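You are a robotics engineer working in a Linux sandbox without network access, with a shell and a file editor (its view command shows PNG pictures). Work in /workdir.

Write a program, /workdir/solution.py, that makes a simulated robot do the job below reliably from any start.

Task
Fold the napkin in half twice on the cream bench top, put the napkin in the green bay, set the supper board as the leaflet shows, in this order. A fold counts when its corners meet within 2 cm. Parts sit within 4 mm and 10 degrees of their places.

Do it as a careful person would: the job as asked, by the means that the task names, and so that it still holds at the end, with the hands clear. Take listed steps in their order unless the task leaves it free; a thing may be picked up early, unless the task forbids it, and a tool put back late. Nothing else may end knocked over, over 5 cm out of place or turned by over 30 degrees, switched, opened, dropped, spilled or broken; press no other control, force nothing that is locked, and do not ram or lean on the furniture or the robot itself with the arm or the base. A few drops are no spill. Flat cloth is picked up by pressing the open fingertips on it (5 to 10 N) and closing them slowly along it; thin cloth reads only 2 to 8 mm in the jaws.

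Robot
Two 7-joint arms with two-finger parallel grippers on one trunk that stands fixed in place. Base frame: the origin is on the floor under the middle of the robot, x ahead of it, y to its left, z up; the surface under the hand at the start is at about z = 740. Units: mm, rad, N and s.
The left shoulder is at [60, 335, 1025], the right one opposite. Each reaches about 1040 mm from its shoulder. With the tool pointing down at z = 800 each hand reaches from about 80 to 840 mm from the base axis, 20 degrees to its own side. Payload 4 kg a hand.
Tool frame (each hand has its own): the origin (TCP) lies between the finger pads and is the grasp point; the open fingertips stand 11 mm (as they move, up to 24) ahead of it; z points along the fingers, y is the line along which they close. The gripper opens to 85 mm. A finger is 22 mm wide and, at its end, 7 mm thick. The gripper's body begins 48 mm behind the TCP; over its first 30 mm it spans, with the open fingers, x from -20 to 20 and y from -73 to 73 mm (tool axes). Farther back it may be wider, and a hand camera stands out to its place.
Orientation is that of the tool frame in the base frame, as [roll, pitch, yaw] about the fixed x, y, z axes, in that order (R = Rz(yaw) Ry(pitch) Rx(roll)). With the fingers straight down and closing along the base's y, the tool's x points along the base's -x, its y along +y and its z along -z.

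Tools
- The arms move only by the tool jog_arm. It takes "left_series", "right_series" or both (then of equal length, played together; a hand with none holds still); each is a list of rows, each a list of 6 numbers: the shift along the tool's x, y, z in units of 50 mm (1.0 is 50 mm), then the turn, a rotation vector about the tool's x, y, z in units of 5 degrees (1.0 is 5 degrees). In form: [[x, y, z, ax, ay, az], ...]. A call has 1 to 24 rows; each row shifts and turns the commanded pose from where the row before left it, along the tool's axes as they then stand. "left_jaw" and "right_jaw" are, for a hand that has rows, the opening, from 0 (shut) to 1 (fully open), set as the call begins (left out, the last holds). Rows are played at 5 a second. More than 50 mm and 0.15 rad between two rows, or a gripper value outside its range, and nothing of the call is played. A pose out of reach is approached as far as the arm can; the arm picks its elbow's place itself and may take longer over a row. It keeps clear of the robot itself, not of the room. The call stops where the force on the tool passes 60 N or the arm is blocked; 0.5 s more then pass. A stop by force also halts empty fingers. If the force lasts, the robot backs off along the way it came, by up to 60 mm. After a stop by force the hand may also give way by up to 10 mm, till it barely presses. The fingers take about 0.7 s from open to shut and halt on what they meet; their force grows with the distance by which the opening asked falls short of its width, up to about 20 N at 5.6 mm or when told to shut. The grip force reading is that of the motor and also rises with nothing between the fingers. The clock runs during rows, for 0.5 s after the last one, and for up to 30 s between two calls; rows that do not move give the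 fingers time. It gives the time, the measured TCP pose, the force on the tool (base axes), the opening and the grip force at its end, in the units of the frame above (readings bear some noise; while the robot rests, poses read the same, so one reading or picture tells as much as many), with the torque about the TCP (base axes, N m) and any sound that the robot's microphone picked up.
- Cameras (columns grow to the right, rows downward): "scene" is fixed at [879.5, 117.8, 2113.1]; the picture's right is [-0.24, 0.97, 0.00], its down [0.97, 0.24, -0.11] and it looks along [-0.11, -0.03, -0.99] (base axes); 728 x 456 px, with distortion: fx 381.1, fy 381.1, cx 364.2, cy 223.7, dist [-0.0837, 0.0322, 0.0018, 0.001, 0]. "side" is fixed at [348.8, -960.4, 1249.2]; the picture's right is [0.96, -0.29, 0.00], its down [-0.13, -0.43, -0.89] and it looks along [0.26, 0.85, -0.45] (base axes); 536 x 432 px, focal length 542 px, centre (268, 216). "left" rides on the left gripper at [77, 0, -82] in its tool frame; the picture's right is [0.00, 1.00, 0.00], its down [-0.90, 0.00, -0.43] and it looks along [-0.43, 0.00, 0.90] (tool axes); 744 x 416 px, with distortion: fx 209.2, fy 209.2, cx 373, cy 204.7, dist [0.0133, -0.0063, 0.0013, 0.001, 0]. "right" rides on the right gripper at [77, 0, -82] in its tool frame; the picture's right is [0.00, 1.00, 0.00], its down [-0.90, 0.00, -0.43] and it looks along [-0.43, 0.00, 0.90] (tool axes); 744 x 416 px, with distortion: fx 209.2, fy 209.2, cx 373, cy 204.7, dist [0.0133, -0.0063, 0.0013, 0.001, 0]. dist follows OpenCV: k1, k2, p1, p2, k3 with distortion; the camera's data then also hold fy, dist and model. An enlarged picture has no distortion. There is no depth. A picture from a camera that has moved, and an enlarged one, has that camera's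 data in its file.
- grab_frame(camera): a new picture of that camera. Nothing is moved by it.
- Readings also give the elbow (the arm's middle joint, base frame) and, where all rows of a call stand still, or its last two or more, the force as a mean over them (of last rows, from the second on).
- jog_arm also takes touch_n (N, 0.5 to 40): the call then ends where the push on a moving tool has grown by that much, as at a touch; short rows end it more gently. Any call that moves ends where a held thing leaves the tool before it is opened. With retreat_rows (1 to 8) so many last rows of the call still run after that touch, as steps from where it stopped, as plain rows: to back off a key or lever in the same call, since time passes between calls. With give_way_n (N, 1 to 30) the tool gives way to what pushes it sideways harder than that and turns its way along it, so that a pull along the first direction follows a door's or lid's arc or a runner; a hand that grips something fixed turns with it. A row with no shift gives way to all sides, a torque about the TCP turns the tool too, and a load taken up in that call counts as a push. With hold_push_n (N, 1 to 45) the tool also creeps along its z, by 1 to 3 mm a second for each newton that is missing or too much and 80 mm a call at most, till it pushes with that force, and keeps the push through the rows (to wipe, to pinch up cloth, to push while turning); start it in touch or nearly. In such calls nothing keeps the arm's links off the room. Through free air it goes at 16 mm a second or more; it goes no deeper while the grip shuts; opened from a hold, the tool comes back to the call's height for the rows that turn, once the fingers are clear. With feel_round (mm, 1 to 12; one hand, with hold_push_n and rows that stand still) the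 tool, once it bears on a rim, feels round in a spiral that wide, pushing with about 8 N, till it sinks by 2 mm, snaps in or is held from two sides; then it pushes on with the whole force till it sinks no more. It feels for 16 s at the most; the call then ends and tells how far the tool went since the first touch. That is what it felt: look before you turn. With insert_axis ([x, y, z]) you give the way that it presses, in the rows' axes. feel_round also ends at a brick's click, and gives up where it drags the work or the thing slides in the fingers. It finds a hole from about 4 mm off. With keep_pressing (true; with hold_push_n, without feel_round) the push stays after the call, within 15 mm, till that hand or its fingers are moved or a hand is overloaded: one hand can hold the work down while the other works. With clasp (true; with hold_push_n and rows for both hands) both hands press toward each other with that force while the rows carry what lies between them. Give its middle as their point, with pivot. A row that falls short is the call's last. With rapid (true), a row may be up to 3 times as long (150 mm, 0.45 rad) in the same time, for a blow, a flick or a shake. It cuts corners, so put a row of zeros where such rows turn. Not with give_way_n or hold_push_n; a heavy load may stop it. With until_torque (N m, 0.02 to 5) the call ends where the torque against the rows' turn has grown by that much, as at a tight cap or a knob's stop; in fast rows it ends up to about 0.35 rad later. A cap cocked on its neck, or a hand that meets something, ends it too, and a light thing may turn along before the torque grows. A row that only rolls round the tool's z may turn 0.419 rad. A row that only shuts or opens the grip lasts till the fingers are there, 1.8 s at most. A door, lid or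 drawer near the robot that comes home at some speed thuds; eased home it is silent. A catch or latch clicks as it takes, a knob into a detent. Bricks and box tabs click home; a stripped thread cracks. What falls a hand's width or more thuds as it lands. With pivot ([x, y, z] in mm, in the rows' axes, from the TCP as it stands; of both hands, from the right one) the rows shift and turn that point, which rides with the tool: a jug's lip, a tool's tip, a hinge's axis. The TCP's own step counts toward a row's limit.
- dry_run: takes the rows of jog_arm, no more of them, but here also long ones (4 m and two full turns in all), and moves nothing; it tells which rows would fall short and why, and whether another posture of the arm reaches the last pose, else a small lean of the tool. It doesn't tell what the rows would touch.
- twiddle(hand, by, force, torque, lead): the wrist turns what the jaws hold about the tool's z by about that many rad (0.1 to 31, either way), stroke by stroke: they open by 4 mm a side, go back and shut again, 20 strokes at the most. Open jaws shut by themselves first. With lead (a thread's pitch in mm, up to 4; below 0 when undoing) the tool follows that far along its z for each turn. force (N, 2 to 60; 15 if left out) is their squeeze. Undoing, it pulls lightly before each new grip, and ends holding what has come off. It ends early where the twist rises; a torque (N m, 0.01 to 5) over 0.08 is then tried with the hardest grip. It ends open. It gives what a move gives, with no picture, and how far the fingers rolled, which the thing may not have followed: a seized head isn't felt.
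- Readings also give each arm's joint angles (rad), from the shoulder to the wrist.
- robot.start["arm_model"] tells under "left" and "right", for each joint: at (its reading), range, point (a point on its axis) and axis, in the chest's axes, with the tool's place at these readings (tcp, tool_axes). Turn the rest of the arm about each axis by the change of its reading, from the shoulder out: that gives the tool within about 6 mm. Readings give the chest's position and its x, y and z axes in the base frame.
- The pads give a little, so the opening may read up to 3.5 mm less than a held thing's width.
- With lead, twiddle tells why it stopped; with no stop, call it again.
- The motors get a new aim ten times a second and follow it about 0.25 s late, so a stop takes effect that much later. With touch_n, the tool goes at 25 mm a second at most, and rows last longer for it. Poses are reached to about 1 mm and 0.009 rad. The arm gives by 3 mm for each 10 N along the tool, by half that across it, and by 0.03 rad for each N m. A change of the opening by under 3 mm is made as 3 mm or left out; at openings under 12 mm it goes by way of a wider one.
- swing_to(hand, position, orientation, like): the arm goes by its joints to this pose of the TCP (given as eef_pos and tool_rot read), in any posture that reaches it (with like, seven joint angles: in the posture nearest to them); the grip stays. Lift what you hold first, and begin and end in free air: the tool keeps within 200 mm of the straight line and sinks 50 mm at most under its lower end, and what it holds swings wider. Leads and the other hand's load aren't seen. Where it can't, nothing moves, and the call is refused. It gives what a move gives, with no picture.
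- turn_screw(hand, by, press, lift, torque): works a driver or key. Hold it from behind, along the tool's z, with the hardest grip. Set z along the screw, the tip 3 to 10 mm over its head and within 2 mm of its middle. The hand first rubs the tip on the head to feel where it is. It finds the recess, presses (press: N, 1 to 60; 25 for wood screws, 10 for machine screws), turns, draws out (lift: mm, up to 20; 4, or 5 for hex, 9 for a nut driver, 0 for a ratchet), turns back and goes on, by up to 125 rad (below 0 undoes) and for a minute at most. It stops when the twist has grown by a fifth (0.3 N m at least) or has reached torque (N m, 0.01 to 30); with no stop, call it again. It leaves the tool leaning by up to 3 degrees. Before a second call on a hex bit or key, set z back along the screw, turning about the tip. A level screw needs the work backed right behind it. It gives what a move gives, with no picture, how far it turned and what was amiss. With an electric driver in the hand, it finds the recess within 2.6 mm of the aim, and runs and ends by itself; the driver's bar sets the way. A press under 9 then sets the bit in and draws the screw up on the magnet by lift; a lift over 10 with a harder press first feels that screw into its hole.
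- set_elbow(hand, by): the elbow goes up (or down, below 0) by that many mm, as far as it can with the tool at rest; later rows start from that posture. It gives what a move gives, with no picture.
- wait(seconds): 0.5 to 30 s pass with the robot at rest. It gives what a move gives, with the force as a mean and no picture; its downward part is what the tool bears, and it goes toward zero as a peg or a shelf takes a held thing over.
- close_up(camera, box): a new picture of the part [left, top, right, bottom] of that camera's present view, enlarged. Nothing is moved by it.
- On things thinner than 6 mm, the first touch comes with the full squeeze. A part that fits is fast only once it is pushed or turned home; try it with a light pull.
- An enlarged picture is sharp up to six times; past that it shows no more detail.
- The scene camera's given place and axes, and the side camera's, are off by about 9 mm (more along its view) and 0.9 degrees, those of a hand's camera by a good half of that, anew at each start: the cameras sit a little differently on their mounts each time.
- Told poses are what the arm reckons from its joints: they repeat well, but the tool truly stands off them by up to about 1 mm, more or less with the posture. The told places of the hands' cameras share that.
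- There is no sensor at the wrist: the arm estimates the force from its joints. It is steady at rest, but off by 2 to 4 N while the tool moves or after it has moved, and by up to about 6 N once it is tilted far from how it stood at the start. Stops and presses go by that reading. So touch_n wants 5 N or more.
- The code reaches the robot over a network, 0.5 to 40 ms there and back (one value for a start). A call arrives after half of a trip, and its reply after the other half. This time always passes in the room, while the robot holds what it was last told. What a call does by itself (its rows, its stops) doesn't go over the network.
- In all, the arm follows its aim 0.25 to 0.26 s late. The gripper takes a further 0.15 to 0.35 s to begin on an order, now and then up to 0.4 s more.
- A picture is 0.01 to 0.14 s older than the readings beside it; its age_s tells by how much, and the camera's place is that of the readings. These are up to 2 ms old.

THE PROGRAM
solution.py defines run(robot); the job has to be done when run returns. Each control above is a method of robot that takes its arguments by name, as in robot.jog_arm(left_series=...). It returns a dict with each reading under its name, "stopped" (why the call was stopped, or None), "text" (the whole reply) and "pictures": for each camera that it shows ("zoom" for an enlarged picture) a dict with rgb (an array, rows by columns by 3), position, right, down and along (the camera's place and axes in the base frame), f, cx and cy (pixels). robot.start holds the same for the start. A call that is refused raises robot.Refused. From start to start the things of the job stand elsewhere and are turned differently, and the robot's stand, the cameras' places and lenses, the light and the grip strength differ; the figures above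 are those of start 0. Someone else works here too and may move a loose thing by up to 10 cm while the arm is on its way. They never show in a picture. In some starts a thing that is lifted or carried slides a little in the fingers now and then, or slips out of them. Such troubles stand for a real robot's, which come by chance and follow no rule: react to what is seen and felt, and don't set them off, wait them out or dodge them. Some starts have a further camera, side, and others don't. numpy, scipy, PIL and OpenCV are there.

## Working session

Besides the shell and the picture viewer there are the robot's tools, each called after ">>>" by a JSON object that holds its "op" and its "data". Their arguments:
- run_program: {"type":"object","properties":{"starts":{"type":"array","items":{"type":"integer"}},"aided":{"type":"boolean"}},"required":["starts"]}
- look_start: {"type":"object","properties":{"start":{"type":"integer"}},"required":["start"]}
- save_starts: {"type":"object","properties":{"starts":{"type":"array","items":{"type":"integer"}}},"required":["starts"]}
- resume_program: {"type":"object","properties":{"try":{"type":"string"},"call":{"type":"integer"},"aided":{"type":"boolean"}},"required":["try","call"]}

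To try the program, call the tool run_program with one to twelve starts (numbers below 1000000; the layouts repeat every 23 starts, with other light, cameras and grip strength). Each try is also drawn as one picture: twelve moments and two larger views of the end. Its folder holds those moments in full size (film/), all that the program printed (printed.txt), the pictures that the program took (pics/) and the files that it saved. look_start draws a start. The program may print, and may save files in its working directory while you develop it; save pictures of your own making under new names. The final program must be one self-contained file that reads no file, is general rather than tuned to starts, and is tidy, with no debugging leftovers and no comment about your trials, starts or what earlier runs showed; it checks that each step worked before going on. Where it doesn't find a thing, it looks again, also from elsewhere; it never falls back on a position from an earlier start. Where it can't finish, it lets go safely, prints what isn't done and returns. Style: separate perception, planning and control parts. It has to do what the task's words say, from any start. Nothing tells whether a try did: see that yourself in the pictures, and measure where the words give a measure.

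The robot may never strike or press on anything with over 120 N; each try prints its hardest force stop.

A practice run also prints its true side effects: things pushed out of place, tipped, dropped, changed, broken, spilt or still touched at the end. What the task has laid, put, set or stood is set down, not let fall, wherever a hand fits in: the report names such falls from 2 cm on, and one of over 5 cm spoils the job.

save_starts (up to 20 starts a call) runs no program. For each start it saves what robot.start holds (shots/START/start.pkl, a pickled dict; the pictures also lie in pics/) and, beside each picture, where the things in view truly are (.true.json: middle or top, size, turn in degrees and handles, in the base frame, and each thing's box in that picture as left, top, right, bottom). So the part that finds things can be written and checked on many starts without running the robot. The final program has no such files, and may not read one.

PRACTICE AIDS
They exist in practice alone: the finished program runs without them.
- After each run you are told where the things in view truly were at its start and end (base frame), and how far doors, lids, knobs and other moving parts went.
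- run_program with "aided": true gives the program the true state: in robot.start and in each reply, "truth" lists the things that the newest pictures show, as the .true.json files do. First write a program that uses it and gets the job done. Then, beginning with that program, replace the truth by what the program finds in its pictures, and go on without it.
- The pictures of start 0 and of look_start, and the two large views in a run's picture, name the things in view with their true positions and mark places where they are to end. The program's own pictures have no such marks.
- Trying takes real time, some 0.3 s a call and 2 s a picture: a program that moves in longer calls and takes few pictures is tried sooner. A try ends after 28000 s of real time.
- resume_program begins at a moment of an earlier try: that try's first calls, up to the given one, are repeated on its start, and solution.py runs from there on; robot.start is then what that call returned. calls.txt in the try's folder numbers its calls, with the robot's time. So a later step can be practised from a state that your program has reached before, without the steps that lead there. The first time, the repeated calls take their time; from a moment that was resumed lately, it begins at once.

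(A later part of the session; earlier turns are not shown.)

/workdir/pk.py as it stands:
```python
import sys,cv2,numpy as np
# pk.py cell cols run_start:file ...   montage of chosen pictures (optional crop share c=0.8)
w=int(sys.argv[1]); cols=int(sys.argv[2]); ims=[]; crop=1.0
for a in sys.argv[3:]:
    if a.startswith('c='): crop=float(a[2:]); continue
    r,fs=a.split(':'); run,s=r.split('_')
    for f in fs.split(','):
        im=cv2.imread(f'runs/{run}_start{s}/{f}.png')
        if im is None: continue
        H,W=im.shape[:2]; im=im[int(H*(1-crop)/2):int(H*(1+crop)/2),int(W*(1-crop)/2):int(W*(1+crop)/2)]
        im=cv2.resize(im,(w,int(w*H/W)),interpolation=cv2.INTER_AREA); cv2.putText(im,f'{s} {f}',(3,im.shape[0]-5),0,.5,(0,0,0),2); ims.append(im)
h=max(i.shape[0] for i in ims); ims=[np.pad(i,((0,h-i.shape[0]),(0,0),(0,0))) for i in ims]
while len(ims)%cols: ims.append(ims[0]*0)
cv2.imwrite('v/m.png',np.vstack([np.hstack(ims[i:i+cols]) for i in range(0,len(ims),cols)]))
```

```bash
cd /workdir; grep -v press runs/082_start0/log.txt | cut -c1-200 ; python3 pk.py 372 4 082_0:s00,s01,s02,s03,s04,s05,s06,s07,s08,s09,s10 c=0.7 082_0:o01
```

```text
o00 t227 n8 0.93  box 300 302 | -91,70,2 -366,209,-2 -235,486,7 44,350,5 
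take [20.1  0. ] [[-157,-157,2],[-154,151,-2],[152,156,7],[153,-154,5]]
  pinch [('right', 2.1, 20.2), ('left', 2.1, 20.0)]
 hang [2.1, 2.1] s00  z 9 268 266 27  [[-147,87,9],[-153,106,268],[150,110,266],[163,78,27]]
 laid s01  z 1 74 66 1  [[-154,58,1],[-152,-151,74],[148,-150,66],[157,53,1]]
 near s02  z 1 27 17 1 10:62 32:58 [[-154,58,1],[-152,2,27],[151,-3,17],[157,53,1]]
 down [array([1. , 1.3, 2.8]), array([-0.1,  0.3,  2.4])] s03  z 1 1 1 1 10:29 32:51 [[-151,58,1],[-145,30,1],[145,0,1],[156,50,1]]
 off s04  z 1 2 2 1 10:27 32:57 [[-146,93,1],[-141,66,2],[146,-6,2],[160,49,1]]
o01 t297 n46 0.47  box 150 308 | -310,190,1 -284,183,2 -92,409,2 -135,446,1 10:27 32:57
FOLD1 46 [[-146,93,1],[-141,66,2],[146,-6,2],[160,49,1]]
o02 t312 n55 0.47  box 150 304 | -276,411,1 -276,384,2 -16,250,2 11,300,1 10:27 32:57
TURNED 55 [[80,155,-4],[55,146,-3],[25,-145,-3],[81,-152,-4]]
take [32.9  0. ] [[80,155,1],[55,146,2],[25,-145,2],[81,-152,1]]
  pleat [('right', 2.8, 20.3), ('left', 2.1, 19.9)]
 at 0 [2.8, 2.1] s05  z 17 32 2 1 10:37 32:57 [[79,120,17],[46,114,32],[26,-130,2],[83,-137,1]]
   s06  z 17 32 2 1 10:37 32:57
 at 1 [2.8, 2.1] s07  z 92 102 2 1 10:35 32:57 [[78,41,92],[46,29,102],[26,-130,2],[83,-137,1]]
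 at 2 [2.8, 2.1] False [[78,-46,32],[46,-52,49],[26,-130,2],[83,-137,1]]
 at 3 [2.8, 2.1] s08  z 3 13 2 1 10:35 21:56 30:70 31:69 32:59 [[78,-67,3],[46,-79,13],[25,-130,2],[84,-136,1]]
 off s09  z 3 19 2 1 10:33 20:79 21:56 30:67 31:64 32:58 [[77,-70,3],[51,-84,19],[25,-130,2],[83,-137,1]]
 brushed s10  z 4 13 2 1 10:75 20:64 21:36 30:53 31:44 32:59 [[69,-87,4],[46,-159,13],[24,-133,2],[83,-139,1]]
o03 t368 n92 0.23  box 151 159 | -54,312,4 4,265,13 -28,254,2 -1,307,1 10:75 20:64 21:36 30:53 31:44 32:59
FOLD2 92 [[69,-87,4],[46,-159,13],[24,-133,2],[83,-139,1]]
```

View /workdir/v/m.png

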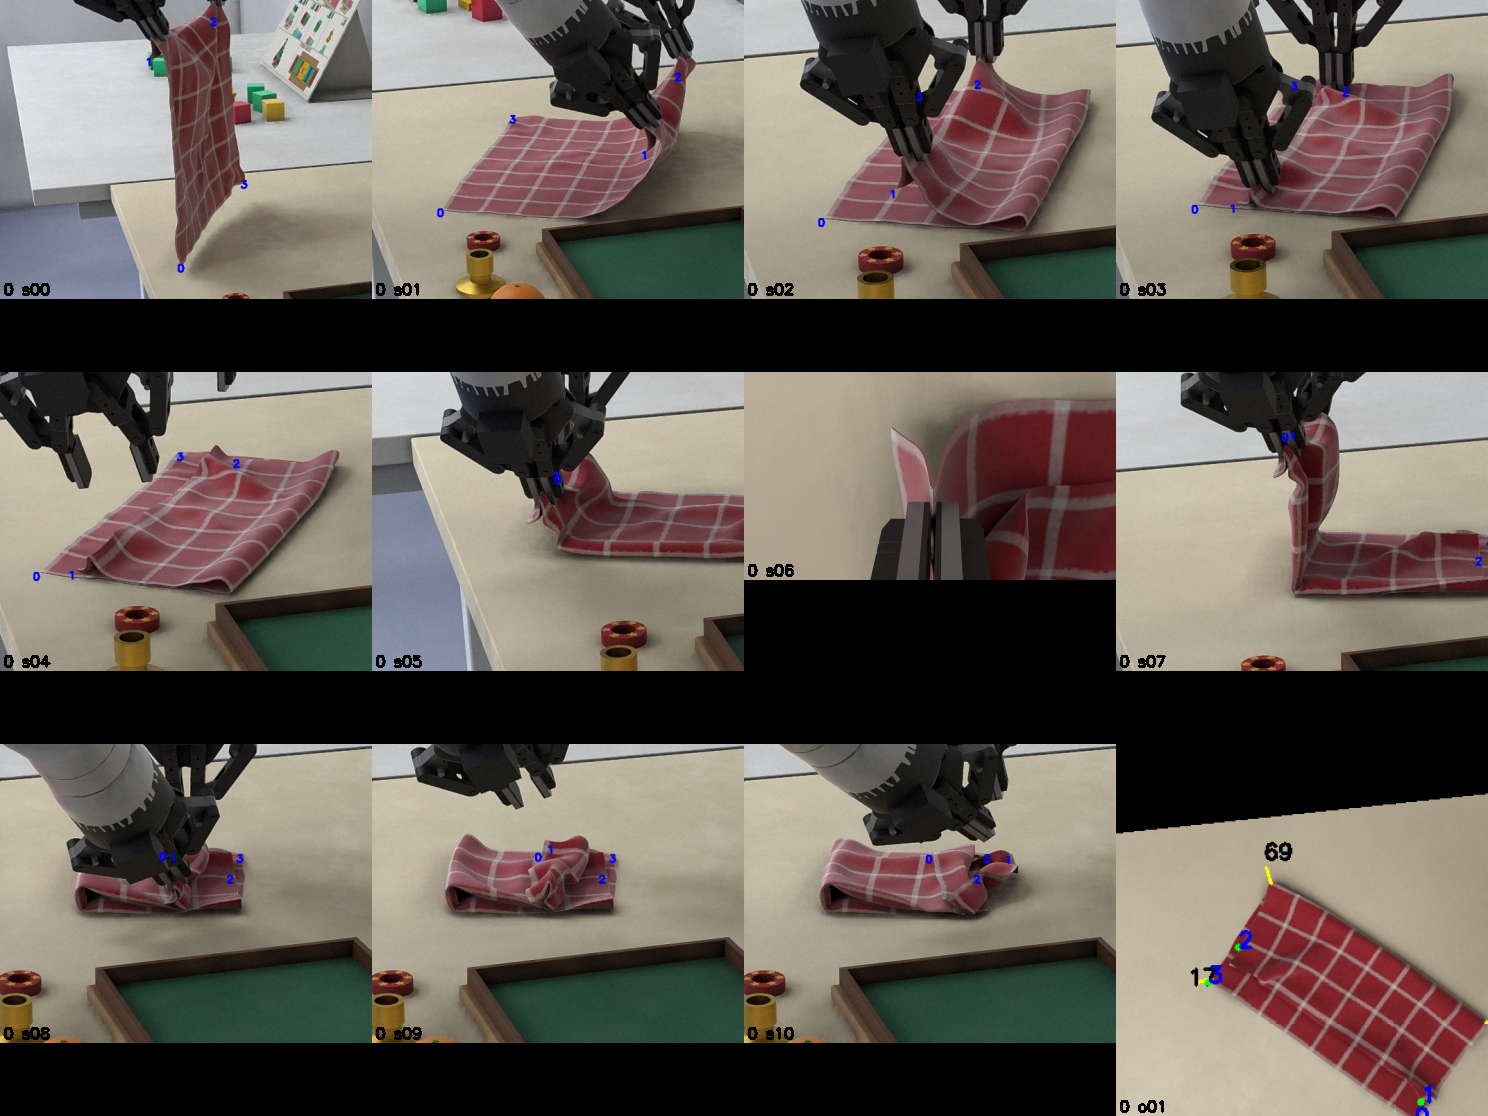

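```bash
cd /workdir
python3 pk.py 744 2 080_0:s01,s09 081_0:s01,s04 082_0:s04,s06
```

```text
(no output)
```

View /workdir/v/m.png

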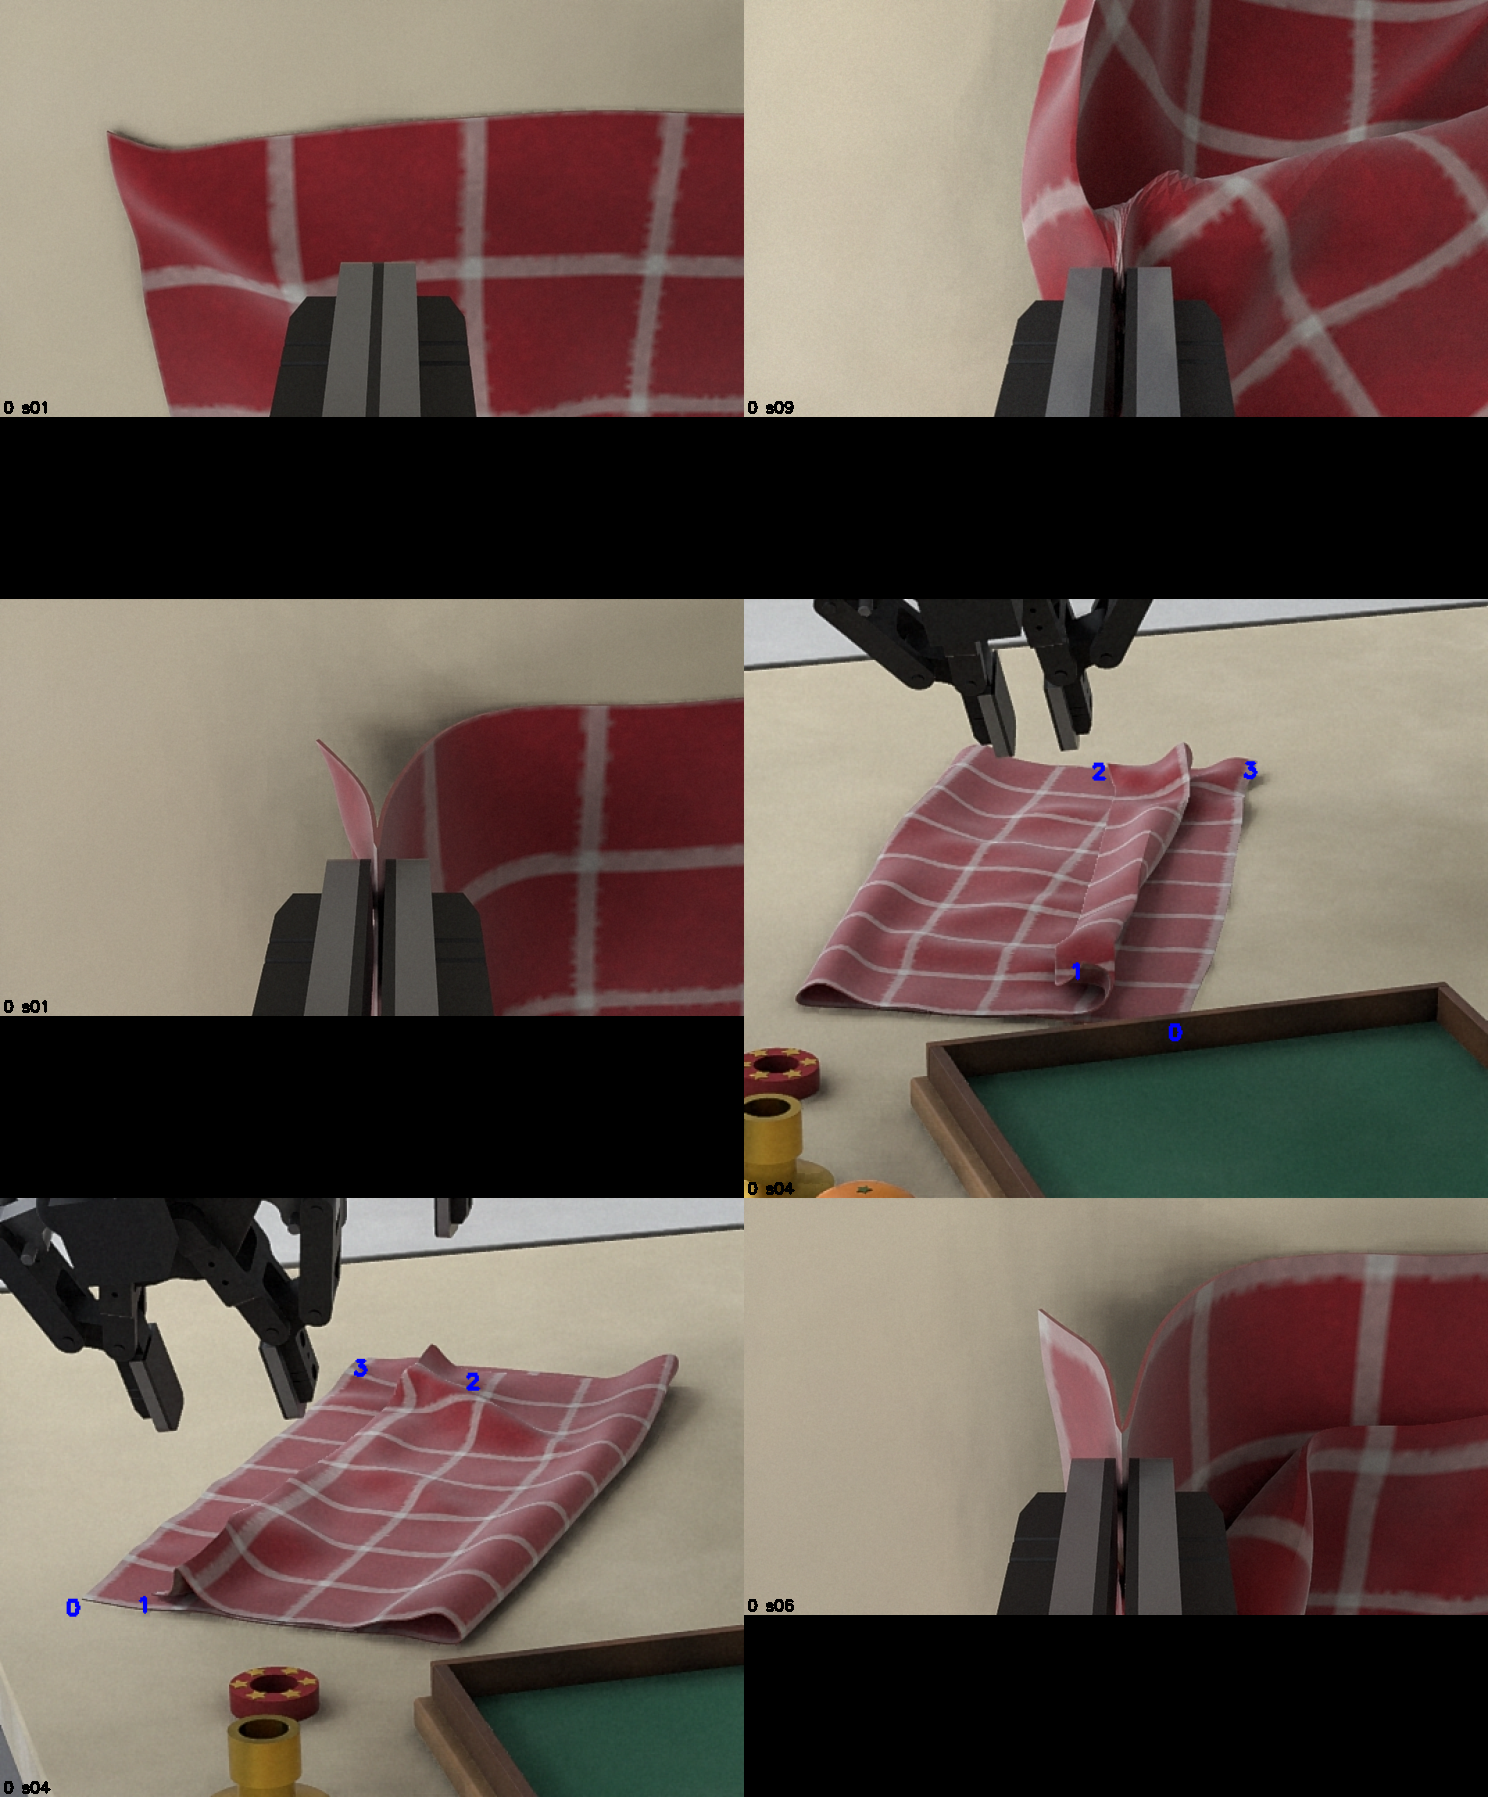

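```bash
cd /workdir; python3 - <<'E'
import re,glob,json,numpy as np
def C(l):
    m=re.findall(r'\[\[-?\d+,-?\d+,-?\d+\].*\]\]',l); return np.array(json.loads(m[-1])) if m else None
for run in ('077','079'):
  for d in sorted(glob.glob(f'/workdir/runs/{run}_start*'),key=lambda d:int(d.split('start')[1])):
    L=open(d+'/log.txt').read().split('\n')
    for i,l in enumerate(L):
        if l.startswith('  spots'):
            c0=C(l); ats=[x for x in L[i:i+9] if x.startswith('  at')]; pl=[x for x in L[i:i+6] if x.startswith('  pleat')]
            if len(ats)<3 or c0 is None: continue
            lean=re.findall(r'\] \[\s*([\d.]+)\s+([\d.]+)\s*\]',l)[0]
            h=C(ats[1]); f=C([x for x in L[i:i+14] if x.startswith('FOLD1')][0]); s=''
            for sx in (-1,1):
                idx=sorted([k for k in range(4) if c0[k,0]*sx>0],key=lambda k:c0[k,1])
                if len(idx)!=2: s+=' ?'; continue
                a,b=idx
                s+=' | flat %4d %4d x%4d %4d  hangz %3d %3d (%3d) end dy %3d dx %3d'%(c0[a,1],c0[b,1],c0[a,0],c0[b,0],h[a,2],h[b,2],h[a,2]-h[b,2],f[a,1]-f[b,1],f[a,0]-f[b,0])
            print(d[-11:].split('/')[-1].ljust(11),lean[0][:2],'/'.join(re.findall(r"', (\d+\.\d)",pl[0])),s)
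E
```

```text
Traceback (most recent call last):
  File "<stdin>", line 17, in <module>
TypeError: 'NoneType' object is not subscriptable
```

```bash
cd /workdir; ls; wc -l src/*
```

```text
__pycache__
cal031.pkl
cal036.pkl
clothlib.py
cm.py
dev.py
dev_board.py
dev_cloth.py
dev_load.py
devlib.py
e52.py
e55.py
e56.py
e57.py
e62.py
e63.py
e64.py
e67.py
e69.py
e70.py
e71.py
e72.py
e73.py
e74.py
e75.py
e76.py
e78.py
e80.py
e82.py
ed.py
ex.py
exp.py
exp_fold2.py
geo.py
lg.py
lib0.py
lx.sh
mk.sh
mont.py
om.py
pics
pk.py
runs
shots
solution.py
src
src_073
src_077
src_079
start0
t1.py
t10.py
t11.py
t12.py
t13.py
t14.py
t15.py
t2.py
t20.py
t21.py
t22.py
t23.py
t24.py
t25.py
t26.py
t3.py
t30.py
t31.py
t32.py
t4.py
t5.py
t6.py
t7.py
t8.py
t9.py
tru.py
v
   122 src/1_geometry.py
   127 src/2_things.py
   425 src/3_perception.py
   202 src/4_perception_cloth.py
   190 src/5_planning.py
   423 src/6_planning_cloth.py
   232 src/7_control.py
   327 src/8_job_board.py
   368 src/9_job_cloth.py
  2416 total
```

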